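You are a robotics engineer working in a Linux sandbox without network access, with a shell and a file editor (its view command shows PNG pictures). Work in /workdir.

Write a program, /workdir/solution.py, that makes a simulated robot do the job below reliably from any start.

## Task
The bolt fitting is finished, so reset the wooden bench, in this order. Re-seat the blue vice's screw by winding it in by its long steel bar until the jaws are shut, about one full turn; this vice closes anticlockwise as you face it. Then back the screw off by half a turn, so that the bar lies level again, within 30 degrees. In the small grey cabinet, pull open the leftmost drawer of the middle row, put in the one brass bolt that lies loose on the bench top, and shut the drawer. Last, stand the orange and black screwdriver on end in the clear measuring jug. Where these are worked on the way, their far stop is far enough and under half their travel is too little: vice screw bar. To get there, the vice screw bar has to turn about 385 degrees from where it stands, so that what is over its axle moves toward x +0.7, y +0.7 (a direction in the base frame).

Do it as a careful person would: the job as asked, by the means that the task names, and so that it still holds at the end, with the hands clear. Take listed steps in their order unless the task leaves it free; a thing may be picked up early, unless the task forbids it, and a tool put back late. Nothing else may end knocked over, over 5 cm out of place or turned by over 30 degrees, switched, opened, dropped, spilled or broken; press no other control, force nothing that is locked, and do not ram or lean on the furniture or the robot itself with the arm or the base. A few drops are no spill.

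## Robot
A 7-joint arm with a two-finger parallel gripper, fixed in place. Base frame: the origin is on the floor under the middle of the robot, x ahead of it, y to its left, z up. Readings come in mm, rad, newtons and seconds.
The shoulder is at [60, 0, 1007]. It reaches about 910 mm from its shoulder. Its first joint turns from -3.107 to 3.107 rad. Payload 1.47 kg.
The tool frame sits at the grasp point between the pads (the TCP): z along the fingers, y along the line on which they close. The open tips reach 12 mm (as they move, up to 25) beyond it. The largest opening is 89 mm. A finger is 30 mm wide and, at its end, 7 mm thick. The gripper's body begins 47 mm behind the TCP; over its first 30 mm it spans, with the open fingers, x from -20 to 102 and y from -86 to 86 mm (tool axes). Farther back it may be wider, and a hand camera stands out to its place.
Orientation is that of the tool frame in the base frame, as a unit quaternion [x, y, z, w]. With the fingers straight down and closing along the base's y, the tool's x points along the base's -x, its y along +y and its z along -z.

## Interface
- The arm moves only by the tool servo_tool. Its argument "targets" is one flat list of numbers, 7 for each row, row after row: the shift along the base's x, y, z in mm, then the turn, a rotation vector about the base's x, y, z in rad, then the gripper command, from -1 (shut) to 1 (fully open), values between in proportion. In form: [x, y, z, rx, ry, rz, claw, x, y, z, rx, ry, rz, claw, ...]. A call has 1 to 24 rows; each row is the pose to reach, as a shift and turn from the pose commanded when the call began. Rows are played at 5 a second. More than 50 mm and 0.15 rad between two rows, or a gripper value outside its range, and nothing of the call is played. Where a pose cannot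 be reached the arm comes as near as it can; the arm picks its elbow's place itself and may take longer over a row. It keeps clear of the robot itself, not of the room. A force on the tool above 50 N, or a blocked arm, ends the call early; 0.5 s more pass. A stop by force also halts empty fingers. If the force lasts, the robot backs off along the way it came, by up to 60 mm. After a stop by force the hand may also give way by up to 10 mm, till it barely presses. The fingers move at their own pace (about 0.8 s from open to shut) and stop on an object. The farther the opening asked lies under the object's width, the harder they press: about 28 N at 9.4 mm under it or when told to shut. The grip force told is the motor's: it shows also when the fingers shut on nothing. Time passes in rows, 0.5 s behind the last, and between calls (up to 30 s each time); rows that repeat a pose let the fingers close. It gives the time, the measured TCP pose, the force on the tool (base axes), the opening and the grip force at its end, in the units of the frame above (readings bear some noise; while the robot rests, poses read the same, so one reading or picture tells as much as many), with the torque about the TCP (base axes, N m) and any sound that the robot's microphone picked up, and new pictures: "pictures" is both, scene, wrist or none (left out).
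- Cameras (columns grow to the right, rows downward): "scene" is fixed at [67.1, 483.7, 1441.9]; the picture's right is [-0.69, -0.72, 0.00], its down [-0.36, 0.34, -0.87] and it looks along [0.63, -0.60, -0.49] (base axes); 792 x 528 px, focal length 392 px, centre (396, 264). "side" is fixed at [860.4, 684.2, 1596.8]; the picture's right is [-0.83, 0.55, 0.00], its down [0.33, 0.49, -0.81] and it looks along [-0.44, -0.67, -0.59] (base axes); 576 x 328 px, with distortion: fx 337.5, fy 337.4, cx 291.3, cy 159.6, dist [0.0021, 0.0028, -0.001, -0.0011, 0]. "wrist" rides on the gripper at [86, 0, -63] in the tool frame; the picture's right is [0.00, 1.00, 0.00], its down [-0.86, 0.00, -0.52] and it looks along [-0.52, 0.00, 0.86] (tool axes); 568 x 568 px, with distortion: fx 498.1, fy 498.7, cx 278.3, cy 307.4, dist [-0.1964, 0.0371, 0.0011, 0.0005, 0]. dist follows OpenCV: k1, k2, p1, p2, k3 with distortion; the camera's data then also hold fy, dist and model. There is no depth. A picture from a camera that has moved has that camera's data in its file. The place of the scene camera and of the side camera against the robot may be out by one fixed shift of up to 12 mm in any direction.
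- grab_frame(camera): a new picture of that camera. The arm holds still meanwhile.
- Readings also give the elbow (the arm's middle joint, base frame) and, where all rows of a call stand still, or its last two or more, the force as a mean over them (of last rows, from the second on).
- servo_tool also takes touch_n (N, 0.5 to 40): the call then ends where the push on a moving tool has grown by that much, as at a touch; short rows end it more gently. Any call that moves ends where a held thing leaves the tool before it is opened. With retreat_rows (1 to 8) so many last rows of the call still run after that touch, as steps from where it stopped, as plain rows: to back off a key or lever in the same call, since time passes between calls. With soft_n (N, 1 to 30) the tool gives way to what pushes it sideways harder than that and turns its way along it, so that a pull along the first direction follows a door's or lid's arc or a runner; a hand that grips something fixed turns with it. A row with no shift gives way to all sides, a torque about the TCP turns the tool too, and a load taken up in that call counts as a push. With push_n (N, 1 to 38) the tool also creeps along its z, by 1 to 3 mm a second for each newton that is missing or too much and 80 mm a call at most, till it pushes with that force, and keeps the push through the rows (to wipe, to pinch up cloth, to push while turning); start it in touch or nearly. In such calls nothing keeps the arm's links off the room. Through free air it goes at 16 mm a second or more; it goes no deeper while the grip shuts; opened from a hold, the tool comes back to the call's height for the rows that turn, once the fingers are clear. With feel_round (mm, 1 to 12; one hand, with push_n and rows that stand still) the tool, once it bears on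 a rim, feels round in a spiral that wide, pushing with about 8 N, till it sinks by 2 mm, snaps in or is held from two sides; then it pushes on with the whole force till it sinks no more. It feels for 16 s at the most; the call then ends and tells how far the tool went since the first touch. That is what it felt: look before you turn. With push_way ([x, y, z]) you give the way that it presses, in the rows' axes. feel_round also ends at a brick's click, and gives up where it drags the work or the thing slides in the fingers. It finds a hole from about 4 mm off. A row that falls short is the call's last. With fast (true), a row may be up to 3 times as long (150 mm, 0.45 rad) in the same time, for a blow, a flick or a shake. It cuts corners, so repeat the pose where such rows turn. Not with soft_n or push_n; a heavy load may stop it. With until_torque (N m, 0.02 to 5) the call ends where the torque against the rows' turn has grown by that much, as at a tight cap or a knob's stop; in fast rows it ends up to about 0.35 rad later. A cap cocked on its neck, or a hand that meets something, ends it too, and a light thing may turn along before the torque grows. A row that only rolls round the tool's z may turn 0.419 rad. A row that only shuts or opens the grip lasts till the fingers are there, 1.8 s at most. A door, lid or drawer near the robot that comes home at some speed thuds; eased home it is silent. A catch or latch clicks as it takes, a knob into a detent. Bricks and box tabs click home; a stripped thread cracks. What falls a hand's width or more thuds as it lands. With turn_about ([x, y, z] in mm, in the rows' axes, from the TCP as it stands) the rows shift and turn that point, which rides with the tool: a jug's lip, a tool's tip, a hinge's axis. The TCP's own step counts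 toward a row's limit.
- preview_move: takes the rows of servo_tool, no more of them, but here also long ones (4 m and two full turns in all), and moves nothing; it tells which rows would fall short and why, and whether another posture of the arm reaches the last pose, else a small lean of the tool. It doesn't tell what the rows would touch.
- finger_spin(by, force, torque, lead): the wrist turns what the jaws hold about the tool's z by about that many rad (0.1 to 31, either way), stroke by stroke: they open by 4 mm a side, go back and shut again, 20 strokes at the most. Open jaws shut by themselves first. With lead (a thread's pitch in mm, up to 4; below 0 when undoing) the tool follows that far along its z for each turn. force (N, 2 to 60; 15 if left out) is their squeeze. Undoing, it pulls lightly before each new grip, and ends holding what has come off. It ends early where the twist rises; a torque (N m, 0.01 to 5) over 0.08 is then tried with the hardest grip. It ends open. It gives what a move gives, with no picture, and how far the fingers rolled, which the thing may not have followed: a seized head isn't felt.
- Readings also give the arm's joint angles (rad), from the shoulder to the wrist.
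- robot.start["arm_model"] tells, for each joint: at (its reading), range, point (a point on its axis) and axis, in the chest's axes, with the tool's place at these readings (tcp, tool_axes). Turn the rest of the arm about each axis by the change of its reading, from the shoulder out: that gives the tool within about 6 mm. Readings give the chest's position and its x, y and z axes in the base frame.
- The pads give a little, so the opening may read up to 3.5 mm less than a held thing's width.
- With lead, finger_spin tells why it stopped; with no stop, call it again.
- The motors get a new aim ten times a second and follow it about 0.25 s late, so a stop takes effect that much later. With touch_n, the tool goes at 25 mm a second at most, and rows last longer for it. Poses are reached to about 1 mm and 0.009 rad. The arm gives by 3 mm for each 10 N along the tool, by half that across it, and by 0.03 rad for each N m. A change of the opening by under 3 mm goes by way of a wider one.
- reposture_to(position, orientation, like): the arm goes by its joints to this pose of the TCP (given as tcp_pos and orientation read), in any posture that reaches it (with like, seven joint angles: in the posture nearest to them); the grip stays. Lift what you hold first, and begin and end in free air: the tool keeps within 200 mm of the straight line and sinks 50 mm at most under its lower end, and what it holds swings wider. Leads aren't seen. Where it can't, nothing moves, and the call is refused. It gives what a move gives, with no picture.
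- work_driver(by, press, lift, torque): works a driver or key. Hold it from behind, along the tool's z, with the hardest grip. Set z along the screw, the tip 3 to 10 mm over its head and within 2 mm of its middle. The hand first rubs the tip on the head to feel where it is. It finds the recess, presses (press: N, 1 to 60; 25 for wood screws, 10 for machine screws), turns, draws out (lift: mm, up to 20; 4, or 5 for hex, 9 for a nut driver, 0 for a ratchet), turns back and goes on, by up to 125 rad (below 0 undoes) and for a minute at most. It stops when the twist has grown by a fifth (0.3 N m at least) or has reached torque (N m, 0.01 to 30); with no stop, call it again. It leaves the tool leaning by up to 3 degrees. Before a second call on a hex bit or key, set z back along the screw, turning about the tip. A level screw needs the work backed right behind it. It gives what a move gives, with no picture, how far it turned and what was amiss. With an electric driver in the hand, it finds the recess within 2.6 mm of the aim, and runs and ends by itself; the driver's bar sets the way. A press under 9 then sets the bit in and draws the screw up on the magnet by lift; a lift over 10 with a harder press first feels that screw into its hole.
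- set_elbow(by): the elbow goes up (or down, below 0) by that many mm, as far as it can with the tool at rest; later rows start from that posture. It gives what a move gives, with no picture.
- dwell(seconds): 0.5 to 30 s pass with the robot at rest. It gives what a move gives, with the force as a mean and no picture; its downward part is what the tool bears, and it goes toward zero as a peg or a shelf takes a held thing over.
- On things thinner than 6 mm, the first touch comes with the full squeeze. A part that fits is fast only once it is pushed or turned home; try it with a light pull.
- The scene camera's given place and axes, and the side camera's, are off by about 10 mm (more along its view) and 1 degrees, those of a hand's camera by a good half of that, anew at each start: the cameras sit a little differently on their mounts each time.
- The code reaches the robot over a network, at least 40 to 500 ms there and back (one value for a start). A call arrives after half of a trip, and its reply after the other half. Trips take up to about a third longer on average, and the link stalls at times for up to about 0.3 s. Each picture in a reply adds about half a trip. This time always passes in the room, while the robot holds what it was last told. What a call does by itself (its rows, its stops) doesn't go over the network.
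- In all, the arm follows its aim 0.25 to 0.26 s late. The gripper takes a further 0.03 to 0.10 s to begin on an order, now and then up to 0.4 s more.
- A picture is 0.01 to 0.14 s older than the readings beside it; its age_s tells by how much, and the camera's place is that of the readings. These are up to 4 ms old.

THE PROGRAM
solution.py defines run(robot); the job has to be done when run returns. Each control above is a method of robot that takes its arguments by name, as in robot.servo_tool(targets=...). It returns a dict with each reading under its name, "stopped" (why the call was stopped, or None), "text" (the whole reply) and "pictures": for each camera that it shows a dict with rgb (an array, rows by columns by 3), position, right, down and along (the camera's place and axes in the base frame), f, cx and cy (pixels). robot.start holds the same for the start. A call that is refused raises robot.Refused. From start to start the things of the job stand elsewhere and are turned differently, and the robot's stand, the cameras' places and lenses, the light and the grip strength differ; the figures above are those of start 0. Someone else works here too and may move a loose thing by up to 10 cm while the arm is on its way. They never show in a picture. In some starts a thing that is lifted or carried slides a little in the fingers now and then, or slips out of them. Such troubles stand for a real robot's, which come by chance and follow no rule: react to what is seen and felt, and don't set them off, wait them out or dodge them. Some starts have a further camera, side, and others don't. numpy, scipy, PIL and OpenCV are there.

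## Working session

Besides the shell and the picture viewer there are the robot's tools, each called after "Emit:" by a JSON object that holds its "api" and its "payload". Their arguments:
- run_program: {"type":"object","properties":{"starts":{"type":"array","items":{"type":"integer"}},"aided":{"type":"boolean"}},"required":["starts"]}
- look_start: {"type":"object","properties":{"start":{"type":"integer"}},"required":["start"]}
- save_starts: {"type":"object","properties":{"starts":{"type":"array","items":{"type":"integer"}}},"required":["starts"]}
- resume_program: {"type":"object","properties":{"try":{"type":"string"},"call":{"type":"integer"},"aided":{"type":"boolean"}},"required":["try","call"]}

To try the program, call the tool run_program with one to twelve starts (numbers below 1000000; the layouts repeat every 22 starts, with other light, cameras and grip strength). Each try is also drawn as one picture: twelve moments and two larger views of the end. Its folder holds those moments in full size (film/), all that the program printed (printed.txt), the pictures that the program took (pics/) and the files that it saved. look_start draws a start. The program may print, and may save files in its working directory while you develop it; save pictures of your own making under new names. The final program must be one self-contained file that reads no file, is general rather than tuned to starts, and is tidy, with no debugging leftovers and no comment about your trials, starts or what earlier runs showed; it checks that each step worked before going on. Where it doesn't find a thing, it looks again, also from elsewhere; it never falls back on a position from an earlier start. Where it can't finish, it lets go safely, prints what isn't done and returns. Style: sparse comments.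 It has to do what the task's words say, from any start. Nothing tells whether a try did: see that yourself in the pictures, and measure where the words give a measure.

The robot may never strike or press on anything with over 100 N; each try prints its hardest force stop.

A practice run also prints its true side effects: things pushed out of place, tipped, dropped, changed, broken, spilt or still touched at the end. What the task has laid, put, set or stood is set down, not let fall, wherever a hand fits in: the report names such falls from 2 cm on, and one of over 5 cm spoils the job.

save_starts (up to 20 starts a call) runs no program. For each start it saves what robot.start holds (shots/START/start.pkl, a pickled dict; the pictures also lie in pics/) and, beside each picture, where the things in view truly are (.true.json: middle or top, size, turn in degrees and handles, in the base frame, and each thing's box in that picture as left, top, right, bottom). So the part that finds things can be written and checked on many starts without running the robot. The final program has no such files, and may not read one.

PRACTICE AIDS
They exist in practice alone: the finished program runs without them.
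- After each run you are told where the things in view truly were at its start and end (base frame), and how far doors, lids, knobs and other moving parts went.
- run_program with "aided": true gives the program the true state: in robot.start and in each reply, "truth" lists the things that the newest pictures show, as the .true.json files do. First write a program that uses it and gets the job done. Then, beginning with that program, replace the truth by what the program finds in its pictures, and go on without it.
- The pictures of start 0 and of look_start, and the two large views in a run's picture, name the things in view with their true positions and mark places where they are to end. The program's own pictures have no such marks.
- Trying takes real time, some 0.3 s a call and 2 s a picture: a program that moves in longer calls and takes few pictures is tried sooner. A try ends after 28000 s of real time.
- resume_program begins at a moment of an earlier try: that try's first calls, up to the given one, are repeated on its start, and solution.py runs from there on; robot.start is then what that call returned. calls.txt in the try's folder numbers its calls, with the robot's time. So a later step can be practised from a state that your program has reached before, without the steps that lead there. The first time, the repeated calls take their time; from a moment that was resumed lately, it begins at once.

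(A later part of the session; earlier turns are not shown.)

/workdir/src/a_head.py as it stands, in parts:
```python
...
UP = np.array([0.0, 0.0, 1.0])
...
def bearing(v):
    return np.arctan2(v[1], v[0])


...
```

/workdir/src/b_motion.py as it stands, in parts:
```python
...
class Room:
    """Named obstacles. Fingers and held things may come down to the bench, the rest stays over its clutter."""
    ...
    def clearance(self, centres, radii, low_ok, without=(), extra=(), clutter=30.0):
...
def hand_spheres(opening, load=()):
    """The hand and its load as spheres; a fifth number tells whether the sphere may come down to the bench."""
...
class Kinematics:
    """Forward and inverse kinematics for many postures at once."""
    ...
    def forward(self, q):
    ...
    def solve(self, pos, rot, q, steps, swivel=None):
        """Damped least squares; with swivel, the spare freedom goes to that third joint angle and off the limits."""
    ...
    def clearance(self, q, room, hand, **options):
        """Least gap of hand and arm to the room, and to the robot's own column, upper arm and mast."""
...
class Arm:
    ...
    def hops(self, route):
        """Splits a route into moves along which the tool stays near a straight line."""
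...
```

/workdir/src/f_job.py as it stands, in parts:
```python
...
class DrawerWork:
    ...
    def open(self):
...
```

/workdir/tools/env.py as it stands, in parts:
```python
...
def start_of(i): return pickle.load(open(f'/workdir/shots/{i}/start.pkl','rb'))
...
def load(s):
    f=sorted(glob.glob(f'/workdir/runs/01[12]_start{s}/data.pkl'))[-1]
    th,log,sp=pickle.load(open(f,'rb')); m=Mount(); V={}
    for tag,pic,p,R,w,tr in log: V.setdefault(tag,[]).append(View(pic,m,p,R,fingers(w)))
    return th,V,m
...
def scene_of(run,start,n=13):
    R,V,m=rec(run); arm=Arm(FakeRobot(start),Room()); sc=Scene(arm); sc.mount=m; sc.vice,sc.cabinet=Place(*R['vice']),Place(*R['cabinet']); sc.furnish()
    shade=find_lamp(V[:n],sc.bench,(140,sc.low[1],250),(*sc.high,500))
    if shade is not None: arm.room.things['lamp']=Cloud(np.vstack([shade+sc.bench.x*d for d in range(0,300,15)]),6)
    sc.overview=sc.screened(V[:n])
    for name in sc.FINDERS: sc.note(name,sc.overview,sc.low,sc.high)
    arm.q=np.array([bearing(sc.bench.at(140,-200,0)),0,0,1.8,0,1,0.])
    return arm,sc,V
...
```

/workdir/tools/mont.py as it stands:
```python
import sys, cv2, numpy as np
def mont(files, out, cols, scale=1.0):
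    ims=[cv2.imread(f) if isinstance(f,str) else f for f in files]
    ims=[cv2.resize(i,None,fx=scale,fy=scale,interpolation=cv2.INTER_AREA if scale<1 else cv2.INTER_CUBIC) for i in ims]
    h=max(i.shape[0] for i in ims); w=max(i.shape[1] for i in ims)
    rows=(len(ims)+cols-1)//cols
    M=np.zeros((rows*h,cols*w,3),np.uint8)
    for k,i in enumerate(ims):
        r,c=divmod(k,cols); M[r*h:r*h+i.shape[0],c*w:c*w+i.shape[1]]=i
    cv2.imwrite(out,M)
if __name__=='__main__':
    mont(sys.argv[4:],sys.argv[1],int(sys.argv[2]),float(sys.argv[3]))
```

Emit:
{"api": "resume_program", "payload": {"try": "020_start98", "call": 109}}

```text
start 98: the program ran to its end; ended at 242 s after 10 calls; force stops 0; side effects: screwdriver is still touched; picture: runs/026_start98/film.png
truly, at the start (base frame, mm): vice screw bar middle [602.0, 303.0, 886.0], turned to 385.0 degrees (shut 0.0, open 200.0); middle left small parts cabinet drawer middle [706.0, -331.0, 977.0], slid to 0.0 (shut 0.0, open 125.0); brass bolt middle [597.0, -3.0, 844.0], turned -45.0 degrees; middle left small parts cabinet drawer inside top [707.0, -332.0, 949.0], turned -135.0 degrees; cross screwdriver middle [394.0, -204.0, 855.0], turned -15.0 degrees; measuring jug middle [725.0, -74.0, 912.0], turned -45.0 degrees
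truly, at the end (base frame, mm): vice screw bar middle [604.0, 301.0, 886.0], turned to 181.7 degrees (shut 0.0, open 200.0); middle left small parts cabinet drawer middle [706.0, -331.0, 977.0], slid to -0.0 (shut 0.0, open 125.0); middle left small parts cabinet drawer inside top [707.0, -332.0, 949.0], turned -135.0 degrees; cross screwdriver middle [491.0, 366.0, 1067.0], turned 104.0 degrees; measuring jug middle [725.0, -74.0, 912.0], turned -45.0 degrees; vice jaw middle [657.0, 248.0, 910.0], slid to 3.0 (shut 0.0, open 80.0)
truly, parts that move: vice screw bar turns from 0 (shut) to 200 (open) degrees: 385 at the start, 181.7 to 385 on the way, 181.7 at the end; middle left small parts cabinet drawer slides from 0 (shut) to 125 (open) mm: 0 at the start, 0 to 0 on the way, -0 at the end; bottom third small parts cabinet drawer slides from 0 (shut) to 125 (open) mm: 0 at the start, 0 to 0 on the way, 0 at the end; middle third small parts cabinet drawer slides from 0 (shut) to 125 (open) mm: 0 at the start, 0 to 0 on the way, 0 at the end; middle finishing bench drawer slides from 0 (shut) to 425 (open) mm: 0 at the start, 0 to 0 on the way, 0 at the end; bottom second small parts cabinet drawer slides from 0 (shut) to 125 (open) mm: 0 at the start, 0 to 0 on the way, 0 at the end; middle second small parts cabinet drawer slides from 0 (shut) to 125 (open) mm: 0 at the start, 0 to 0 on the way, 0 at the end; bottom right small parts cabinet drawer slides from 0 (shut) to 125 (open) mm: 0 at the start, 0 to 0 on the way, 0 at the end
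ok  0.56 -0.32 -0.60 2.32 1.66 -0.27 0.10 |  2.0s 
-- 0.15
ok  0.71 -0.32 -0.60 2.32 1.66 -0.27 0.10 |  1.1s 
REF 0.16 -0.24 -0.16 2.31 0.95 0.09 0.10 it found no way there; nothing moved
REF 0.11 -0.19 -0.16 1.94 0.54 0.73 -0.34 it found no way there; nothing moved
-- 0.3
ok  0.86 -0.32 -0.60 2.32 1.66 -0.27 0.10 |  1.4s 
REF 0.31 -0.24 -0.16 2.31 0.95 0.09 0.10 it found no way there; nothing moved
REF 0.26 -0.19 -0.16 1.94 0.54 0.73 -0.34 it found no way there; nothing moved
-- 0.9
ok  1.46 -0.32 -0.60 2.32 1.66 -0.27 0.10 |  2.6s 
REF 0.91 -0.24 -0.16 2.31 0.95 0.09 0.10 it found no way there; nothing moved
REF 0.86 -0.19 -0.16 1.94 0.54 0.73 -0.34 it found no way there; nothing moved
```

Emit:
{"api": "resume_program", "payload": {"try": "020_start98", "call": 104}}

```text
start 98: the program ran to its end; ended at 254 s after 16 calls; force stops 0; side effects: none; picture: runs/027_start98/film.png
truly, at the start (base frame, mm): vice screw bar middle [602.0, 303.0, 886.0], turned to 385.0 degrees (shut 0.0, open 200.0); middle left small parts cabinet drawer middle [706.0, -331.0, 977.0], slid to 0.0 (shut 0.0, open 125.0); brass bolt middle [597.0, -3.0, 844.0], turned -45.0 degrees; middle left small parts cabinet drawer inside top [707.0, -332.0, 949.0], turned -135.0 degrees; cross screwdriver middle [394.0, -204.0, 855.0], turned -15.0 degrees; measuring jug middle [725.0, -74.0, 912.0], turned -45.0 degrees
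truly, at the end (base frame, mm): vice screw bar middle [604.0, 301.0, 886.0], turned to 181.7 degrees (shut 0.0, open 200.0); middle left small parts cabinet drawer middle [706.0, -331.0, 977.0], slid to -0.0 (shut 0.0, open 125.0); brass bolt middle [686.0, -306.0, 953.0], turned -42.0 degrees; middle left small parts cabinet drawer inside top [707.0, -332.0, 949.0], turned -135.0 degrees; cross screwdriver middle [394.0, -204.0, 855.0], turned -15.0 degrees; measuring jug middle [725.0, -74.0, 912.0], turned -45.0 degrees; vice jaw middle [657.0, 248.0, 910.0], slid to 3.0 (shut 0.0, open 80.0)
truly, parts that move: vice screw bar turns from 0 (shut) to 200 (open) degrees: 385 at the start, -0 to 385 on the way, 181.7 at the end; middle left small parts cabinet drawer slides from 0 (shut) to 125 (open) mm: 0 at the start, 0 to 119.7 on the way, -0 at the end; top right small parts cabinet drawer slides from 0 (shut) to 125 (open) mm: 0 at the start, 0 to 0 on the way, 0 at the end; top third small parts cabinet drawer slides from 0 (shut) to 125 (open) mm: 0 at the start, 0 to 0 on the way, 0 at the end; top second small parts cabinet drawer slides from 0 (shut) to 125 (open) mm: 0 at the start, 0 to 0 on the way, 0 at the end; top left small parts cabinet drawer slides from 0 (shut) to 125 (open) mm: 0 at the start, 0 to 0 on the way, 0 at the end; vice jaw slides from 0 (shut) to 80 (open) mm: 6.4 at the start, -0 to 6.4 on the way, 3 at the end; middle second small parts cabinet drawer slides from 0 (shut) to 125 (open) mm: 0 at the start, 0 to 0 on the way, 0 at the end
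ok  0.56 -0.32 -0.60 2.32 1.66 -0.27 0.10 |  2.0s 
-- 0.15
ok  0.71 -0.32 -0.60 2.32 1.66 -0.27 0.10 |  1.1s 
ok  0.16 -0.24 -0.16 2.31 0.95 0.09 0.10 |  1.6s 
ok  0.71 -0.32 -0.60 2.32 1.66 -0.27 0.10 |  1.7s 
ok  0.11 -0.19 -0.16 1.94 0.54 0.73 -0.34 |  2.2s 
ok  0.71 -0.32 -0.60 2.32 1.66 -0.27 0.10 |  2.1s 
-- 0.3
ok  0.86 -0.32 -0.60 2.32 1.66 -0.27 0.10 |  1.0s 
ok  0.31 -0.24 -0.16 2.31 0.95 0.09 0.10 |  1.7s 
ok  0.86 -0.32 -0.60 2.32 1.66 -0.27 0.10 |  1.7s 
ok  0.26 -0.19 -0.16 1.94 0.54 0.73 -0.34 |  2.2s 
ok  0.86 -0.32 -0.60 2.32 1.66 -0.27 0.10 |  2.1s 
-- 0.9
ok  1.46 -0.32 -0.60 2.32 1.66 -0.27 0.10 |  1.5s 
ok  0.91 -0.24 -0.16 2.31 0.95 0.09 0.10 |  1.7s 
ok  1.46 -0.32 -0.60 2.32 1.66 -0.27 0.10 |  1.7s 
ok  0.86 -0.19 -0.16 1.94 0.54 0.73 -0.34 |  2.2s 
ok  1.46 -0.32 -0.60 2.32 1.66 -0.27 0.10 |  2.1s
```

```bash
cd /workdir && cat > /tmp/t24.py <<'E'
exec(open('/workdir/tools/env.py').read())
kin=Kinematics(start_of(10))
H=[]
for l in list(dict.fromkeys(open('runs/023_start98/hops.txt')))[:-1]:
    parts=l[4:].split('|'); H.append((l[:3],*(np.array(p.split(),float) for p in parts[:2])))
for r,q in (('024',[0.47,-0.56,-0.85,2.49,2.57,-0.75,0.28]),('025',[0.47,-0.56,-0.85,2.49,2.57,-0.75,0.28])):
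    q=np.array(q)
    for l in open(f'runs/{r}_start98/printed.txt'):
        if l[:2]=='--': continue
        b=np.array(l[4:].split()[:7],float); H.append((l[:3],q,b))
        if l[:2]=='ok': q=b
for tag,a,b in H:
    path=np.linspace(a,b,30); tcp,rot,p,ax=kin.forward(path); g=rot[:,2,:]
    ang=lambda u,v: np.degrees(np.arccos(np.clip((u*v).sum(-1),-1,1)))
    w=Rotation.from_matrix(rot[-1]@rot[0].T).as_rotvec(); sl=Rotation.from_rotvec(np.linspace(0,1,30)[:,None]*w).as_matrix()@rot[0]
    dev=np.degrees(Rotation.from_matrix(rot@sl.transpose(0,2,1)).magnitude()).max()
    print(tag,'dev %.1f'%dev,'gdev %.1f'%ang(g,sl[:,2,:]).max(),'tilt %.1f end %.1f'%(ang(g,g[0]).max(),ang(g[-1],g[0])),'rot %.0f'%np.degrees(np.linalg.norm(w)),'dq %.2f'%np.abs(b-a).max(),'len %d'%np.linalg.norm(tcp[-1]-tcp[0]), 'z %.0f %.0f %.0f'%(ang(g[0],-UP),ang(g,-UP).max(),ang(g[-1],-UP)))
E
python /tmp/t24.py | sort -k1,1 -k3,3n | uniq
```

```text
REF dev 2.0 gdev 2.0 tilt 25.4 end 25.4 rot 34 dq 0.53 len 64 z 59 63 62
REF dev 3.1 gdev 3.1 tilt 31.2 end 31.2 rot 55 dq 0.80 len 178 z 59 65 61
REF dev 3.4 gdev 3.2 tilt 31.2 end 31.2 rot 46 dq 0.71 len 141 z 59 70 69
REF dev 3.6 gdev 3.5 tilt 33.1 end 33.1 rot 45 dq 0.71 len 67 z 59 63 59
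REF dev 4.4 gdev 4.3 tilt 47.3 end 47.3 rot 68 dq 0.68 len 158 z 59 69 66
REF dev 6.4 gdev 6.2 tilt 47.5 end 47.5 rot 58 dq 0.99 len 184 z 59 69 65
REF dev 7.3 gdev 5.5 tilt 61.6 end 61.6 rot 85 dq 1.05 len 361 z 20 71 71
REF dev 8.0 gdev 7.2 tilt 70.7 end 70.7 rot 96 dq 1.14 len 378 z 20 74 74
REF dev 8.2 gdev 7.2 tilt 70.1 end 70.1 rot 94 dq 1.11 len 377 z 20 74 74
REF dev 8.2 gdev 7.8 tilt 74.3 end 74.3 rot 103 dq 1.08 len 381 z 20 74 74
REF dev 8.5 gdev 7.0 tilt 66.7 end 66.7 rot 89 dq 1.17 len 379 z 20 73 73
REF dev 9.6 gdev 8.6 tilt 55.0 end 55.0 rot 96 dq 1.25 len 170 z 59 68 48
REF dev 10.3 gdev 9.7 tilt 60.0 end 60.0 rot 99 dq 1.11 len 164 z 59 68 47
REF dev 10.4 gdev 9.8 tilt 60.4 end 60.4 rot 99 dq 1.12 len 163 z 47 68 59
REF dev 10.4 gdev 9.8 tilt 60.4 end 60.4 rot 99 dq 1.12 len 163 z 59 68 47
REF dev 10.6 gdev 9.6 tilt 63.3 end 63.3 rot 84 dq 1.09 len 294 z 20 64 64
REF dev 11.6 gdev 10.0 tilt 45.9 end 45.9 rot 86 dq 1.41 len 204 z 59 68 47
REF dev 11.8 gdev 10.7 tilt 52.3 end 52.3 rot 88 dq 1.24 len 189 z 59 68 46
REF dev 12.4 gdev 11.6 tilt 45.1 end 45.1 rot 73 dq 1.07 len 227 z 59 70 52
REF dev 12.7 gdev 11.4 tilt 66.3 end 66.3 rot 92 dq 1.11 len 340 z 20 69 69
REF dev 14.8 gdev 13.2 tilt 45.6 end 44.9 rot 76 dq 0.99 len 206 z 20 53 50
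ok  dev 0.0 gdev 0.0 tilt 27.8 end 27.8 rot 39 dq 0.68 len 172 z 60 87 87
ok  dev 0.0 gdev 0.0 tilt 27.8 end 27.8 rot 39 dq 0.68 len 172 z 87 87 60
ok  dev 0.0 gdev 0.0 tilt 33.2 end 33.2 rot 34 dq 0.60 len 83 z 79 87 87
ok  dev 0.0 gdev 0.0 tilt 33.2 end 33.2 rot 34 dq 0.60 len 83 z 87 91 91
ok  dev 0.0 gdev 0.0 tilt 38.2 end 38.2 rot 39 dq 0.68 len 172 z 53 91 91
ok  dev 0.0 gdev 0.0 tilt 38.2 end 38.2 rot 39 dq 0.68 len 172 z 91 91 53
ok  dev 0.0 gdev 0.0 tilt 39.0 end 39.0 rot 39 dq 0.68 len 172 z 54 93 93
ok  dev 0.0 gdev 0.0 tilt 39.0 end 39.0 rot 39 dq 0.68 len 172 z 93 93 54
ok  dev 0.0 gdev 0.2 tilt 11.5 end 11.5 rot 39 dq 0.68 len 172 z 73 79 79
ok  dev 0.0 gdev 0.2 tilt 11.5 end 11.5 rot 39 dq 0.68 len 172 z 79 79 73
ok  dev 0.0 gdev 0.5 tilt 0.5 end 0.5 rot 0 dq 0.00 len 0 z 59 59 59
ok  dev 0.0 gdev 0.6 tilt 12.4 end 12.4 rot 13 dq 0.22 len 123 z 60 72 72
ok  dev 0.0 gdev 0.6 tilt 2.2 end 2.2 rot 6 dq 0.10 len 25 z 73 75 75
ok  dev 0.0 gdev 0.6 tilt 2.8 end 2.8 rot 7 dq 0.13 len 33 z 72 73 73
ok  dev 0.0 gdev 0.6 tilt 24.9 end 24.9 rot 26 dq 0.45 len 63 z 72 79 79
ok  dev 0.0 gdev 0.7 tilt 17.9 end 17.9 rot 50 dq 0.88 len 220 z 87 87 72
ok  dev 0.0 gdev 0.7 tilt 2.2 end 2.2 rot 6 dq 0.10 len 25 z 75 76 76
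ok  dev 0.0 gdev 0.7 tilt 2.2 end 2.2 rot 6 dq 0.10 len 25 z 76 78 78
ok  dev 0.0 gdev 0.7 tilt 3.2 end 3.2 rot 9 dq 0.15 len 38 z 78 81 81
ok  dev 0.0 gdev 0.7 tilt 6.3 end 6.3 rot 17 dq 0.30 len 77 z 81 87 87
ok  dev 0.8 gdev 0.7 tilt 17.4 end 17.4 rot 23 dq 0.35 len 24 z 64 64 59
ok  dev 0.9 gdev 1.0 tilt 17.8 end 17.8 rot 23 dq 0.36 len 55 z 59 64 64
ok  dev 1.0 gdev 0.8 tilt 40.4 end 40.4 rot 41 dq 0.68 len 167 z 91 91 54
ok  dev 1.8 gdev 1.0 tilt 31.9 end 31.9 rot 54 dq 0.64 len 102 z 59 59 47
ok  dev 2.7 gdev 2.6 tilt 42.8 end 42.8 rot 56 dq 0.51 len 111 z 47 69 69
ok  dev 3.5 gdev 2.5 tilt 56.9 end 56.9 rot 87 dq 0.92 len 293 z 20 60 60
ok  dev 3.7 gdev 2.7 tilt 56.9 end 56.9 rot 87 dq 0.91 len 294 z 20 59 59
ok  dev 4.2 gdev 3.0 tilt 56.5 end 56.5 rot 87 dq 0.84 len 311 z 59 59 20
```

```bash
cd /workdir && cp solution.py /tmp/exp.py && cat > solution.py <<'E'
def run(robot):
    s = robot.start
    print({k: s[k] for k in ("clock", "tcp_pos", "orientation", "joint angles", "elbow", "stopped")}); print(s.get("text", "")[-300:])
E
```

```text
(no output)
```

Emit:
{"api": "resume_program", "payload": {"try": "020_start101", "call": 52}}

```text
start 101: the program ran to its end; ended at 121 s after 0 calls; force stops 0; side effects: none; picture: runs/028_start101/film.png
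truly, at the start (base frame, mm): vice screw bar middle [602.0, 303.0, 886.0], turned to 385.0 degrees (shut 0.0, open 200.0); middle left small parts cabinet drawer middle [706.0, -331.0, 977.0], slid to 0.0 (shut 0.0, open 125.0); brass bolt middle [597.0, -3.0, 844.0], turned -45.0 degrees; middle left small parts cabinet drawer inside top [707.0, -332.0, 949.0], turned -135.0 degrees; cross screwdriver middle [450.0, -149.0, 855.0], turned 103.0 degrees; measuring jug middle [725.0, -74.0, 912.0], turned -45.0 degrees; top right small parts cabinet drawer middle [500.0, -536.0, 1074.0], slid to 0.0 (shut 0.0, open 125.0); top third small parts cabinet drawer middle [569.0, -468.0, 1074.0], slid to 0.0 (shut 0.0, open 125.0); top second small parts cabinet drawer middle [638.0, -399.0, 1074.0], slid to 0.0 (shut 0.0, open 125.0); orange oilstone middle [218.0, -331.0, 859.0], turned -41.0 degrees; middle right small parts cabinet drawer middle [500.0, -536.0, 977.0], slid to 0.0 (shut 0.0, open 125.0); middle third small parts cabinet drawer middle [569.0, -468.0, 977.0], slid to 0.0 (shut 0.0, open 125.0); blank brass plaque middle [387.0, -359.0, 841.0], turned -37.0 degrees; brass bolt middle [506.0, -525.0, 953.0], turned -47.0 degrees; brass bolt middle [486.0, -545.0, 953.0], turned -47.0 degrees; brass bolt middle [554.0, -476.0, 953.0], turned -47.0 degrees
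truly, at the end (base frame, mm): vice screw bar middle [604.0, 301.0, 886.0], turned to 182.0 degrees (shut 0.0, open 200.0); middle left small parts cabinet drawer middle [706.0, -331.0, 977.0], slid to 0.0 (shut 0.0, open 125.0); brass bolt middle [597.0, -3.0, 844.0], turned -45.0 degrees; middle left small parts cabinet drawer inside top [707.0, -332.0, 949.0], turned -135.0 degrees; cross screwdriver middle [450.0, -149.0, 855.0], turned 103.0 degrees; measuring jug middle [725.0, -74.0, 912.0], turned -45.0 degrees; vice jaw middle [657.0, 248.0, 910.0], slid to 3.0 (shut 0.0, open 80.0)
truly, parts that move: vice screw bar turns from 0 (shut) to 200 (open) degrees: 385 at the start, 182 to 385 on the way, 182 at the end; middle left small parts cabinet drawer slides from 0 (shut) to 125 (open) mm: 0 at the start, 0 to 0 on the way, 0 at the end; top right small parts cabinet drawer slides from 0 (shut) to 125 (open) mm: 0 at the start, 0 to 0 on the way, 0 at the end; top third small parts cabinet drawer slides from 0 (shut) to 125 (open) mm: 0 at the start, 0 to 0 on the way, 0 at the end; top second small parts cabinet drawer slides from 0 (shut) to 125 (open) mm: 0 at the start, 0 to 0 on the way, 0 at the end; middle right small parts cabinet drawer slides from 0 (shut) to 125 (open) mm: 0 at the start, 0 to 0 on the way, 0 at the end; middle third small parts cabinet drawer slides from 0 (shut) to 125 (open) mm: 0 at the start, 0 to 0 on the way, 0 at the end; vice jaw slides from 0 (shut) to 80 (open) mm: 3 at the start, 3 to 3 on the way, 3 at the end
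{'clock': 121.2, 'tcp_pos': [645.4, 377.1, 1050.6], 'orientation': [0.895, 0.165, 0.395, -0.125], 'joint angles': [0.548, 0.278, 0.01, 1.85, -0.319, 0.171, 0.482], 'elbow': [170.5, 69.3, 1272.7], 'stopped': None}
395, -0.125]
ft_force: [0.8, -0.3, -1.1]
torque: [-0.02, -0.01, -0.02]
width: 72.2
gripper_force: 0.1
joint angles: [0.548, 0.278, 0.01, 1.85, -0.319, 0.171, 0.482]
elbow: [170.5, 69.3, 1272.7]
chest position: [0.2, -0.1, 1007.0]
chest axes: [[1.0, -0.0001, 0.0], [0.0001, 1.0, 0.0], [0.0, 0.0, 1.0]]
```

```bash
cd /workdir && cat > /tmp/t25.py <<'E'
exec(open('/workdir/tools/env.py').read())
arm,sc,V=scene_of('020_start101',13,14); kin=arm.kin; arm.width=72
a=np.array([0.548, 0.278, 0.01, 1.85, -0.319, 0.171, 0.482]); got=np.array([1.0, 1.251, -1.744, 2.047, -0.443, -0.869, 1.684]); goal=np.array([-0.07,0.38,-0.01,2.27,0.88,-0.96,-0.38])
p,r=kin.forward(got[None])[:2]; print(p)
path=np.linspace(a,goal,11); print(np.c_[path,kin.forward(path)[0],kin.clearance(path,arm.room,arm.hand)])
for k in (0.4,0.5,0.6,0.7,0.8): print(kin.solve(p,r,(a+(goal-a)*k)[None],30))
for u,v in ((a,got),(got,goal)):
    path=np.linspace(u,v,11); print(np.c_[kin.forward(path)[0],kin.clearance(path,arm.room,arm.hand)])
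E
python /tmp/t25.py
```

```text
[[ 735.22  -39.4  1116.53]]
[[   0.55    0.28    0.01    1.85   -0.32    0.17    0.48  645.41  377.33 1050.01   48.74]
 [   0.49    0.29    0.01    1.89   -0.2     0.06    0.4   669.59  342.16 1046.41   51.05]
 [   0.42    0.3     0.01    1.93   -0.08   -0.06    0.31  693.25  298.49 1043.83   47.09]
 [   0.36    0.31    0.      1.98    0.04   -0.17    0.22  714.16  246.17 1041.3    43.78]
 [   0.3     0.32    0.      2.02    0.16   -0.28    0.14  729.82  185.71 1038.04   40.75]
 [   0.24    0.33    0.      2.06    0.28   -0.39    0.05  737.75  118.38 1033.6    55.03]
 [   0.18    0.34   -0.      2.1     0.4    -0.51   -0.04  735.72   46.19 1027.82   19.29]
 [   0.12    0.35   -0.      2.14    0.52   -0.62   -0.12  722.03  -28.23 1020.89    8.88]
 [   0.05    0.36   -0.01    2.19    0.64   -0.73   -0.21  695.75 -101.79 1013.27   14.74]
 [  -0.01    0.37   -0.01    2.23    0.76   -0.85   -0.29  656.83 -171.19 1005.65   17.61]
 [  -0.07    0.38   -0.01    2.27    0.88   -0.96   -0.38  606.21 -233.19  998.88   29.72]]
(array([[ 0.5 ,  0.39, -0.53,  2.09,  0.28, -0.78,  0.06]]), array([0.]))
(array([[ 0.35,  0.37, -0.34,  2.08,  0.32, -0.79, -0.03]]), array([0.]))
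(array([[ 0.18,  0.35, -0.14,  2.07,  0.36, -0.81, -0.13]]), array([0.]))
(array([[ 0.1 ,  0.35, -0.04,  2.07,  0.38, -0.82, -0.17]]), array([0.]))
(array([[ 0.05,  0.35,  0.02,  2.07,  0.39, -0.83, -0.2 ]]), array([0.]))
[[ 645.41  377.33 1050.01   48.74]
 [ 688.74  316.18  996.05    1.36]
 [ 720.36  249.81  950.59  -44.52]
 [ 741.83  181.15  918.01  -51.94]
 [ 755.08  113.9   901.4   -46.77]
 [ 762.06   52.2   902.34  -13.94]
 [ 764.36    0.39  920.78  -48.33]
 [ 762.96  -37.49  955.04  -43.35]
 [ 758.11  -58.05 1002.03  -13.86]
 [ 749.26  -58.99 1057.52   29.53]
 [ 735.22  -39.4  1116.53   54.  ]]
[[ 735.22  -39.4  1116.53   54.  ]
 [ 735.65  -94.81 1078.14   45.29]
 [ 728.88 -141.22 1044.45   23.12]
 [ 717.26 -178.56 1016.23   10.9 ]
 [ 702.74 -207.11  994.05  -16.19]
 [ 686.8  -227.42  978.38  -31.24]
 [ 670.49 -240.24  969.52  -26.29]
 [ 654.34 -246.4   967.57  -16.98]
 [ 638.47 -246.78  972.32   -4.16]
 [ 622.59 -242.16  983.12   11.64]
 [ 606.21 -233.19  998.88   29.72]]
```

```bash
cd /workdir && python - <<'E'
s=open('/tmp/exp.py').read().replace("shots/10/","shots/13/")
i=s.index("    A = np.array([0.56")
s=s[:i]+'''    A = st['q'].copy(); B = np.array([0.1, 0.35, -0.04, 2.07, 0.38, -0.82, -0.17])
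    for d in (0.0,):
        go(B)
        go((A + B) / 2 - [0, 0.4, 0, 0, 0, 0, 0]); go(A)
'''
s=s.replace("st['t'] = out['clock']; return True","st['t'] = out['clock']; print(out['text'][-120:].replace(chr(10),' ')); return True")
open('solution.py','w').write(s)
E
```

```text
(no output)
```

Emit:
{"api": "resume_program", "payload": {"try": "020_start101", "call": 52}}

```text
start 101: the program ran to its end; ended at 129 s after 3 calls; force stops 0; side effects: none; picture: runs/029_start101/film.png
truly, at the start (base frame, mm): vice screw bar middle [602.0, 303.0, 886.0], turned to 385.0 degrees (shut 0.0, open 200.0); middle left small parts cabinet drawer middle [706.0, -331.0, 977.0], slid to 0.0 (shut 0.0, open 125.0); brass bolt middle [597.0, -3.0, 844.0], turned -45.0 degrees; middle left small parts cabinet drawer inside top [707.0, -332.0, 949.0], turned -135.0 degrees; cross screwdriver middle [450.0, -149.0, 855.0], turned 103.0 degrees; measuring jug middle [725.0, -74.0, 912.0], turned -45.0 degrees; top right small parts cabinet drawer middle [500.0, -536.0, 1074.0], slid to 0.0 (shut 0.0, open 125.0); top third small parts cabinet drawer middle [569.0, -468.0, 1074.0], slid to 0.0 (shut 0.0, open 125.0); top second small parts cabinet drawer middle [638.0, -399.0, 1074.0], slid to 0.0 (shut 0.0, open 125.0); orange oilstone middle [218.0, -331.0, 859.0], turned -41.0 degrees; middle right small parts cabinet drawer middle [500.0, -536.0, 977.0], slid to 0.0 (shut 0.0, open 125.0); middle third small parts cabinet drawer middle [569.0, -468.0, 977.0], slid to 0.0 (shut 0.0, open 125.0); blank brass plaque middle [387.0, -359.0, 841.0], turned -37.0 degrees; brass bolt middle [506.0, -525.0, 953.0], turned -47.0 degrees; brass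 bolt middle [486.0, -545.0, 953.0], turned -47.0 degrees; brass bolt middle [554.0, -476.0, 953.0], turned -47.0 degrees
truly, at the end (base frame, mm): vice screw bar middle [604.0, 301.0, 886.0], turned to 182.0 degrees (shut 0.0, open 200.0); middle left small parts cabinet drawer middle [706.0, -331.0, 977.0], slid to 0.0 (shut 0.0, open 125.0); brass bolt middle [597.0, -3.0, 844.0], turned -45.0 degrees; middle left small parts cabinet drawer inside top [707.0, -332.0, 949.0], turned -135.0 degrees; cross screwdriver middle [450.0, -149.0, 855.0], turned 103.0 degrees; measuring jug middle [725.0, -74.0, 912.0], turned -45.0 degrees; vice jaw middle [657.0, 248.0, 910.0], slid to 3.0 (shut 0.0, open 80.0)
truly, parts that move: vice screw bar turns from 0 (shut) to 200 (open) degrees: 385 at the start, 182 to 385 on the way, 182 at the end; middle left small parts cabinet drawer slides from 0 (shut) to 125 (open) mm: 0 at the start, 0 to 0 on the way, 0 at the end; top right small parts cabinet drawer slides from 0 (shut) to 125 (open) mm: 0 at the start, 0 to 0 on the way, 0 at the end; top third small parts cabinet drawer slides from 0 (shut) to 125 (open) mm: 0 at the start, 0 to 0 on the way, 0 at the end; top second small parts cabinet drawer slides from 0 (shut) to 125 (open) mm: 0 at the start, 0 to 0 on the way, 0 at the end; middle right small parts cabinet drawer slides from 0 (shut) to 125 (open) mm: 0 at the start, 0 to 0 on the way, 0 at the end; middle third small parts cabinet drawer slides from 0 (shut) to 125 (open) mm: 0 at the start, 0 to 0 on the way, 0 at the end; vice jaw slides from 0 (shut) to 80 (open) mm: 3 at the start, 3 to 3 on the way, 3 at the end
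ok  0.10 0.35 -0.04 2.07 0.38 -0.82 -0.17 | 1.00 1.24 -1.74 2.05 -0.45 -0.87 1.68 2.7s 
55.2, 203.6, 1114.1] chest position: [0.1, -0.1, 1007.0] chest axes: [[1.0, 0.0, 0.0], [0.0, 1.0, 0.0], [0.0, 0.0, 1.0]]
ok  0.32 -0.09 -0.01 1.96 0.03 -0.32 0.16 | 0.46 -0.09 -0.13 1.96 0.10 -0.32 0.08 2.7s 
301.5] chest position: [-0.0, 0.0, 1007.0] chest axes: [[1.0, 0.0001, 0.0], [-0.0001, 1.0, -0.0001], [0.0, 0.0001, 1.0]]
ok  0.55 0.28 0.01 1.85 -0.32 0.17 0.48 |  2.1s 
170.6, 66.2, 1276.5] chest position: [0.1, -0.1, 1007.0] chest axes: [[1.0, 0.0, 0.0], [0.0, 1.0, 0.0], [0.0, 0.0, 1.0]]
```

```bash
cd /workdir && python - <<'E'
s=open('/tmp/exp.py').read().replace("shots/10/","shots/13/")
i=s.index("    A = np.array([0.56")
s=s[:i]+'''    A = st['q'].copy(); B = np.array([0.1, 0.35, -0.04, 2.07, 0.38, -0.82, -0.17])
    for d in (1.0, 0.6, 0.3, 0.15):
        off = np.r_[d, np.zeros(6)]; print('--', d)
        go(A + off); go(B + off)
    print('-- halves'); go(A); go((A + B) / 2); go(B); go((A + B) / 2); go(A)
    print('-- higher'); up = np.r_[0, -0.1, np.zeros(5)]; go(A + up); go(B + up)
'''
open('solution.py','w').write(s)
E
```

```text
(no output)
```

Emit:
{"api": "resume_program", "payload": {"try": "020_start101", "call": 52}}

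```text
start 101: the program ran to its end; ended at 160 s after 15 calls; force stops 0; side effects: none; picture: runs/030_start101/film.png
truly, at the start (base frame, mm): vice screw bar middle [602.0, 303.0, 886.0], turned to 385.0 degrees (shut 0.0, open 200.0); middle left small parts cabinet drawer middle [706.0, -331.0, 977.0], slid to 0.0 (shut 0.0, open 125.0); brass bolt middle [597.0, -3.0, 844.0], turned -45.0 degrees; middle left small parts cabinet drawer inside top [707.0, -332.0, 949.0], turned -135.0 degrees; cross screwdriver middle [450.0, -149.0, 855.0], turned 103.0 degrees; measuring jug middle [725.0, -74.0, 912.0], turned -45.0 degrees; top right small parts cabinet drawer middle [500.0, -536.0, 1074.0], slid to 0.0 (shut 0.0, open 125.0); top third small parts cabinet drawer middle [569.0, -468.0, 1074.0], slid to 0.0 (shut 0.0, open 125.0); top second small parts cabinet drawer middle [638.0, -399.0, 1074.0], slid to 0.0 (shut 0.0, open 125.0); orange oilstone middle [218.0, -331.0, 859.0], turned -41.0 degrees; middle right small parts cabinet drawer middle [500.0, -536.0, 977.0], slid to 0.0 (shut 0.0, open 125.0); middle third small parts cabinet drawer middle [569.0, -468.0, 977.0], slid to 0.0 (shut 0.0, open 125.0); blank brass plaque middle [387.0, -359.0, 841.0], turned -37.0 degrees; brass bolt middle [506.0, -525.0, 953.0], turned -47.0 degrees; brass bolt middle [486.0, -545.0, 953.0], turned -47.0 degrees; brass bolt middle [554.0, -476.0, 953.0], turned -47.0 degrees
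truly, at the end (base frame, mm): vice screw bar middle [604.0, 301.0, 886.0], turned to 182.0 degrees (shut 0.0, open 200.0); middle left small parts cabinet drawer middle [706.0, -331.0, 977.0], slid to 0.0 (shut 0.0, open 125.0); brass bolt middle [597.0, -3.0, 844.0], turned -45.0 degrees; middle left small parts cabinet drawer inside top [707.0, -332.0, 949.0], turned -135.0 degrees; cross screwdriver middle [450.0, -149.0, 855.0], turned 103.0 degrees; measuring jug middle [725.0, -74.0, 912.0], turned -45.0 degrees; top left small parts cabinet drawer middle [706.0, -331.0, 1074.0], slid to 0.0 (shut 0.0, open 125.0); desk lamp middle [918.0, -126.0, 1068.0], turned -135.0 degrees; top second small parts cabinet drawer middle [638.0, -399.0, 1074.0], slid to 0.0 (shut 0.0, open 125.0); vice jaw middle [657.0, 248.0, 910.0], slid to 3.0 (shut 0.0, open 80.0); bottom left small parts cabinet drawer middle [706.0, -331.0, 880.0], slid to 0.0 (shut 0.0, open 125.0); middle second small parts cabinet drawer middle [638.0, -399.0, 977.0], slid to 0.0 (shut 0.0, open 125.0); desk lamp switch middle [936.0, -210.0, 862.0], slid to -0.0 (shut 0.0, open 2.0)
truly, parts that move: vice screw bar turns from 0 (shut) to 200 (open) degrees: 385 at the start, 182 to 385 on the way, 182 at the end; middle left small parts cabinet drawer slides from 0 (shut) to 125 (open) mm: 0 at the start, 0 to 0 on the way, 0 at the end; top right small parts cabinet drawer slides from 0 (shut) to 125 (open) mm: 0 at the start, 0 to 0 on the way, 0 at the end; top third small parts cabinet drawer slides from 0 (shut) to 125 (open) mm: 0 at the start, 0 to 0 on the way, 0 at the end; top second small parts cabinet drawer slides from 0 (shut) to 125 (open) mm: 0 at the start, 0 to 0 on the way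, 0 at the end; middle right small parts cabinet drawer slides from 0 (shut) to 125 (open) mm: 0 at the start, 0 to 0 on the way, 0 at the end; middle third small parts cabinet drawer slides from 0 (shut) to 125 (open) mm: 0 at the start, 0 to 0 on the way, 0 at the end; vice jaw slides from 0 (shut) to 80 (open) mm: 3 at the start, 3 to 3 on the way, 3 at the end
-- 1.0
ok  1.55 0.28 0.01 1.85 -0.32 0.17 0.48 |  2.6s 
ok  1.10 0.35 -0.04 2.07 0.38 -0.82 -0.17 | 2.01 1.17 -1.69 2.06 -0.41 -0.83 1.57 3.9s 
-- 0.6
ok  1.15 0.28 0.01 1.85 -0.32 0.17 0.48 |  2.7s 
ok  0.70 0.35 -0.04 2.07 0.38 -0.82 -0.17 | 1.59 1.26 -1.76 2.04 -0.46 -0.88 1.72 2.8s 
-- 0.3
ok  0.85 0.28 0.01 1.85 -0.32 0.17 0.48 |  2.7s 
ok  0.40 0.35 -0.04 2.07 0.38 -0.82 -0.17 | 1.33 0.92 -1.50 2.09 -0.26 -0.76 1.18 2.7s 
-- 0.15
ok  0.70 0.28 0.01 1.85 -0.32 0.17 0.48 |  2.7s 
ok  0.25 0.35 -0.04 2.07 0.38 -0.82 -0.17 | -0.72 1.28 1.71 1.90 0.40 -1.27 -1.56 3.8s 
-- halves
ok  0.55 0.28 0.01 1.85 -0.32 0.17 0.48 |  3.1s 
ok  0.32 0.31 -0.01 1.96 0.03 -0.32 0.16 |  1.5s 
ok  0.10 0.35 -0.04 2.07 0.38 -0.82 -0.17 |  1.5s 
ok  0.32 0.31 -0.01 1.96 0.03 -0.32 0.16 |  2.2s 
ok  0.55 0.28 0.01 1.85 -0.32 0.17 0.48 |  1.3s 
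-- higher
ok  0.55 0.18 0.01 1.85 -0.32 0.17 0.48 | 0.58 0.17 -0.03 1.85 -0.26 0.17 0.42 0.9s 
ok  0.10 0.25 -0.04 2.07 0.38 -0.82 -0.17 | 2.20 -0.92 -1.56 1.94 0.48 -1.16 -1.23 4.3s
```

```bash
cd /workdir && python - <<'E'
s=open('/tmp/exp.py').read().replace("shots/10/","shots/13/")
i=s.index("    A = np.array([0.56")
s=s[:i].replace("print(","(lambda *a: None)(")+'''    rng = np.random.default_rng(1); room = Room(); hand = hand_spheres(72); data = []
    go([1.2, 0.0, 0, 1.85, -0.3, 0.3, 0.4]); home = np.array([1.1, -0.1, 0, 1.9, 0, 0.2, 0])
    for n in range(260):
        for _ in range(3000):
            a = st['q']; target = home + rng.normal(size=7) * [0.4, 0.35, 0.4, 0.4, 0.9, 0.9, 1.2]
            size = rng.uniform(0.3, 1.6); b = a + (target - a) * min(1, size / np.abs(target - a).max())
            if (b < kin.low).any() or (b > kin.high).any(): continue
            path = np.linspace(a, b, 15); tcp, rot, p, _ = kin.forward(path)
            if tcp[1:, 2].min() < min(1120, tcp[0, 2]) - 5 or kin.clearance(path[1:], room, hand).min() < min(30, kin.clearance(path[:1], room, hand)[0]): continue
            if np.linalg.norm(tcp - np.linspace(tcp[0], tcp[-1], 15), axis=1).max() > 80 or tcp[:, 2].min() < min(tcp[0, 2], tcp[-1, 2]) - 25: continue
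            if not 0.55 < bearing(tcp[-1]) < 1.6 or tcp[-1, 1] > 650 or tcp[-1, 2] > 1600: continue
            break
        else: break
        ok = go(b); data.append((a, b, st['q'] if ok else None))
    pickle.dump(data, open('data.pkl', 'wb'))
'''
open('solution.py','w').write(s)
E
```

```text
(no output)
```

Emit:
{"api": "resume_program", "payload": {"try": "020_start101", "call": 52}}

```text
start 101: the program ran to its end; ended at 606 s after 261 calls; force stops 0; side effects: none; picture: runs/031_start101/film.png
truly, at the start (base frame, mm): vice screw bar middle [602.0, 303.0, 886.0], turned to 385.0 degrees (shut 0.0, open 200.0); middle left small parts cabinet drawer middle [706.0, -331.0, 977.0], slid to 0.0 (shut 0.0, open 125.0); brass bolt middle [597.0, -3.0, 844.0], turned -45.0 degrees; middle left small parts cabinet drawer inside top [707.0, -332.0, 949.0], turned -135.0 degrees; cross screwdriver middle [450.0, -149.0, 855.0], turned 103.0 degrees; measuring jug middle [725.0, -74.0, 912.0], turned -45.0 degrees; top right small parts cabinet drawer middle [500.0, -536.0, 1074.0], slid to 0.0 (shut 0.0, open 125.0); top third small parts cabinet drawer middle [569.0, -468.0, 1074.0], slid to 0.0 (shut 0.0, open 125.0); top second small parts cabinet drawer middle [638.0, -399.0, 1074.0], slid to 0.0 (shut 0.0, open 125.0); orange oilstone middle [218.0, -331.0, 859.0], turned -41.0 degrees; middle right small parts cabinet drawer middle [500.0, -536.0, 977.0], slid to 0.0 (shut 0.0, open 125.0); middle third small parts cabinet drawer middle [569.0, -468.0, 977.0], slid to 0.0 (shut 0.0, open 125.0); blank brass plaque middle [387.0, -359.0, 841.0], turned -37.0 degrees; brass bolt middle [506.0, -525.0, 953.0], turned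 -47.0 degrees; brass bolt middle [486.0, -545.0, 953.0], turned -47.0 degrees; brass bolt middle [554.0, -476.0, 953.0], turned -47.0 degrees
truly, at the end (base frame, mm): vice screw bar middle [604.0, 301.0, 886.0], turned to 182.0 degrees (shut 0.0, open 200.0); middle left small parts cabinet drawer middle [706.0, -331.0, 977.0], slid to 0.0 (shut 0.0, open 125.0); brass bolt middle [597.0, -3.0, 844.0], turned -45.0 degrees; middle left small parts cabinet drawer inside top [707.0, -332.0, 949.0], turned -135.0 degrees; cross screwdriver middle [450.0, -149.0, 855.0], turned 103.0 degrees; measuring jug middle [725.0, -74.0, 912.0], turned -45.0 degrees
truly, parts that move: vice screw bar turns from 0 (shut) to 200 (open) degrees: 385 at the start, 182 to 385 on the way, 182 at the end; middle left small parts cabinet drawer slides from 0 (shut) to 125 (open) mm: 0 at the start, 0 to 0 on the way, 0 at the end; top right small parts cabinet drawer slides from 0 (shut) to 125 (open) mm: 0 at the start, 0 to 0 on the way, 0 at the end; top third small parts cabinet drawer slides from 0 (shut) to 125 (open) mm: 0 at the start, 0 to 0 on the way, 0 at the end; top second small parts cabinet drawer slides from 0 (shut) to 125 (open) mm: 0 at the start, 0 to 0 on the way, 0 at the end; middle right small parts cabinet drawer slides from 0 (shut) to 125 (open) mm: 0 at the start, 0 to 0 on the way, 0 at the end; middle third small parts cabinet drawer slides from 0 (shut) to 125 (open) mm: 0 at the start, 0 to 0 on the way, 0 at the end; vice jaw slides from 0 (shut) to 80 (open) mm: 3 at the start, 3 to 3 on the way, 3 at the end
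```

```bash
cd /workdir && cat > /tmp/t26.py <<'E'
exec(open('/workdir/tools/env.py').read())
kin=Kinematics(start_of(13)); D=pickle.load(open('runs/031_start101/data.pkl','rb'))
A=np.array([0.548, 0.278, 0.01, 1.85, -0.319, 0.171, 0.482]); D.append((A,np.array([0.1, 0.35, -0.04, 2.07, 0.38, -0.82, -0.17]),A))
rows=[]
for a,b,g in D:
    path=np.linspace(a,b,30); tcp,rot,p,ax=kin.forward(path)
    w=Rotation.from_matrix(rot[-1]@rot[0].T).as_rotvec(); sl=Rotation.from_rotvec(np.linspace(0,1,30)[:,None]*w).as_matrix()@rot[0]
    dev=np.degrees(Rotation.from_matrix(rot@sl.transpose(0,2,1)).magnitude()).max()
    off=9 if g is None else np.abs(g-b).max()
    rows.append((off,np.abs(b-a).max(),dev,np.degrees(np.linalg.norm(w)),np.linalg.norm(tcp[-1]-tcp[0]),np.linalg.norm(tcp-np.linspace(tcp[0],tcp[-1],30),axis=1).max(),min(tcp[0,2],tcp[-1,2])-tcp[:,2].min()))
    if off>0.2: print(np.array(rows[-1]).round(2),a,b,g)
R=np.array(rows); print(len(R),np.histogram(R[:,0],[0,.05,.1,.2,.4,1,5,10])[0]); print(np.percentile(R[R[:,0]<.2],[50,90,100],axis=0))
E
python /tmp/t26.py
```

```text
[  0.22   0.47   2.39  30.81 104.69   8.12   0.  ] [ 1.46 -0.1  -0.4   1.53  0.13  0.79  0.74] [ 1.24 -0.01 -0.22  1.46  0.48  1.21  0.27] [ 1.46 -0.01 -0.44  1.45  0.48  1.21  0.27]
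[  0.33   0.42   0.87  27.18 142.97   7.63   0.  ] [ 1.46 -0.01 -0.44  1.45  0.48  1.21  0.27] [ 1.15  0.03 -0.02  1.78  0.63  0.85  0.6 ] [ 1.48  0.03 -0.35  1.78  0.64  0.86  0.58]
[  0.2    0.47   2.27  10.54 148.51  12.45   0.  ] [ 1.08 -0.15  0.3   2.32 -0.3  -0.61 -1.35] [ 1.07 -0.2   0.21  1.93 -0.65 -0.18 -0.88] [ 1.09 -0.2   0.22  1.96 -0.45 -0.18 -1.08]
[ 0.21  0.68  0.29 37.08 20.6   0.44  0.  ] [ 1.48 -0.13 -0.21  2.01 -0.05 -0.46  0.89] [ 1.54 -0.1  -0.24  1.94 -0.01 -0.36  0.21] [ 1.33 -0.09 -0.07  1.93 -0.13 -0.37  0.34]
[  0.34   1.18   3.45  59.66 199.44   9.81   0.  ] [ 0.99 -0.17 -0.09  1.89 -0.34  0.1  -0.71] [ 1.06 -0.01  0.08  1.86 -0.49 -0.19  0.46] [ 0.95 -0.02  0.25  1.89 -0.14 -0.18  0.14]
[  0.31   1.34   3.35  76.07 143.83  16.95   0.  ] [ 0.97 -0.13  0.2   1.8  -0.68  0.25  0.72] [ 1.21  0.03 -0.28  2.13 -0.75 -0.57 -0.62] [ 0.91  0.03  0.02  2.14 -0.74 -0.56 -0.64]
[  0.75   1.     2.03  52.93 147.11  31.71   0.  ] [ 0.77 -0.26  0.21  1.76 -0.09  0.84 -0.37] [ 1.2  -0.22 -0.1   1.97 -0.44 -0.16 -0.52] [ 1.55 -0.21 -0.49  1.84 -1.19 -0.1   0.15]
[  1.63   1.55   4.93 144.96 175.59  47.69   0.  ] [ 1.22 -0.12 -0.1   1.86  0.51  0.32  0.21] [ 1.09  0.06  0.18  1.9  -0.39 -0.55 -1.34] [ 0.16  0.64  1.81  1.83  0.64 -0.64 -2.97]
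[ 0.38  0.48  0.61 13.97 92.7   4.61  0.  ] [ 1.   -0.04  0.43  2.28  0.15 -0.26 -0.04] [ 0.95 -0.06  0.5   2.17 -0.33 -0.19  0.24] [ 1.07 -0.07  0.45  2.18  0.05 -0.19 -0.12]
[  0.28   0.35   0.77  23.15 264.43  15.12   0.  ] [ 0.9  -0.04  0.21  1.84  0.03 -0.12 -0.19] [ 0.99  0.11  0.27  2.09 -0.33 -0.22  0.02] [ 0.95  0.12  0.37  2.11 -0.04 -0.23 -0.24]
[  0.34   1.05  10.55  98.72 449.71  60.8    0.  ] [ 0.95  0.12  0.37  2.11 -0.04 -0.23 -0.24] [ 1.04 -0.04  0.13  1.91  0.19 -1.17  0.8 ] [ 0.69 -0.05  0.45  1.91  0.19 -1.17  0.83]
[ 0.24  1.06  2.35 49.58 86.71  7.16  0.  ] [ 0.56 -0.01  0.33  1.95  0.07 -0.74  0.87] [ 0.72 -0.09  0.19  1.69  0.29 -0.26 -0.2 ] [ 0.48 -0.1   0.37  1.7   0.09 -0.25  0.02]
[  0.25   1.23   7.39  88.48 453.54  45.12   0.  ] [ 0.79  0.21  0.3   2.13  0.67 -0.89 -0.57] [ 1.49 -0.04  0.13  1.84  0.58 -0.54  0.67] [ 1.23 -0.04  0.36  1.84  0.56 -0.54  0.7 ]
[  3.1    1.48   4.37  64.82 168.74  46.59   0.  ] [ 1.06 -0.13 -0.14  1.71  0.71  0.26  0.19] [ 0.81 -0.07  0.21  2.03  0.67 -1.23  0.49] [ 0.32 -0.52  0.41  2.11 -2.44  0.76 -2.54]
[  0.31   0.85   0.47  53.48 140.77  15.5    0.  ] [ 1.34 -0.04  0.33  1.73  0.49 -0.32  0.83] [ 1.42 -0.1   0.19  1.94 -0.36 -0.17  0.79] [ 1.41 -0.1   0.25  1.96 -0.04 -0.18  0.49]
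[  0.25   0.43   1.24  27.32 238.3   12.24   0.  ] [ 1.41 -0.1   0.25  1.96 -0.04 -0.18  0.49] [ 1.25 -0.11 -0.04  1.89 -0.47 -0.24  0.55] [ 1.38 -0.12 -0.11  1.91 -0.23 -0.24  0.31]
[  0.21   0.5    1.28  28.42 270.63  16.27   0.  ] [ 1.08  0.01  0.23  2.22 -0.21 -0.23 -0.1 ] [ 1.02 -0.07  0.02  2.08  0.17 -0.35 -0.6 ] [ 0.81 -0.08  0.21  2.08  0.06 -0.34 -0.48]
[  1.55   1.18   0.6   49.85 124.26  29.     0.  ] [ 1.2  -0.13 -0.19  1.74 -0.41  0.6   0.18] [ 1.03 -0.07 -0.25  1.94 -0.4  -0.57  0.19] [ 2.58 -0.58 -1.12  1.9   0.57 -0.63 -1.33]
[ 0.92  1.04  3.95 55.52 61.38 23.8   0.  ] [ 1.79 -0.1  -1.11  1.86 -0.18 -0.48 -0.2 ] [ 1.15  0.16 -0.57  1.97 -0.17 -1.2   0.84] [ 1.77  0.52 -1.49  1.96 -0.08 -1.24  1.32]
[  0.99   0.99  10.96  53.77 434.35  64.77   0.  ] [ 0.55  0.28  0.01  1.85 -0.32  0.17  0.48] [ 0.1   0.35 -0.04  2.07  0.38 -0.82 -0.17] [ 0.55  0.28  0.01  1.85 -0.32  0.17  0.48]
261 [146  69  26  14   3   3   0]
[[  0.04   0.67   2.03  45.23 181.99  12.79   0.  ]
 [  0.1    1.31   7.05  99.5  336.62  46.31   0.  ]
 [  0.2    1.57  16.56 158.41 551.74  78.99  12.08]]
```

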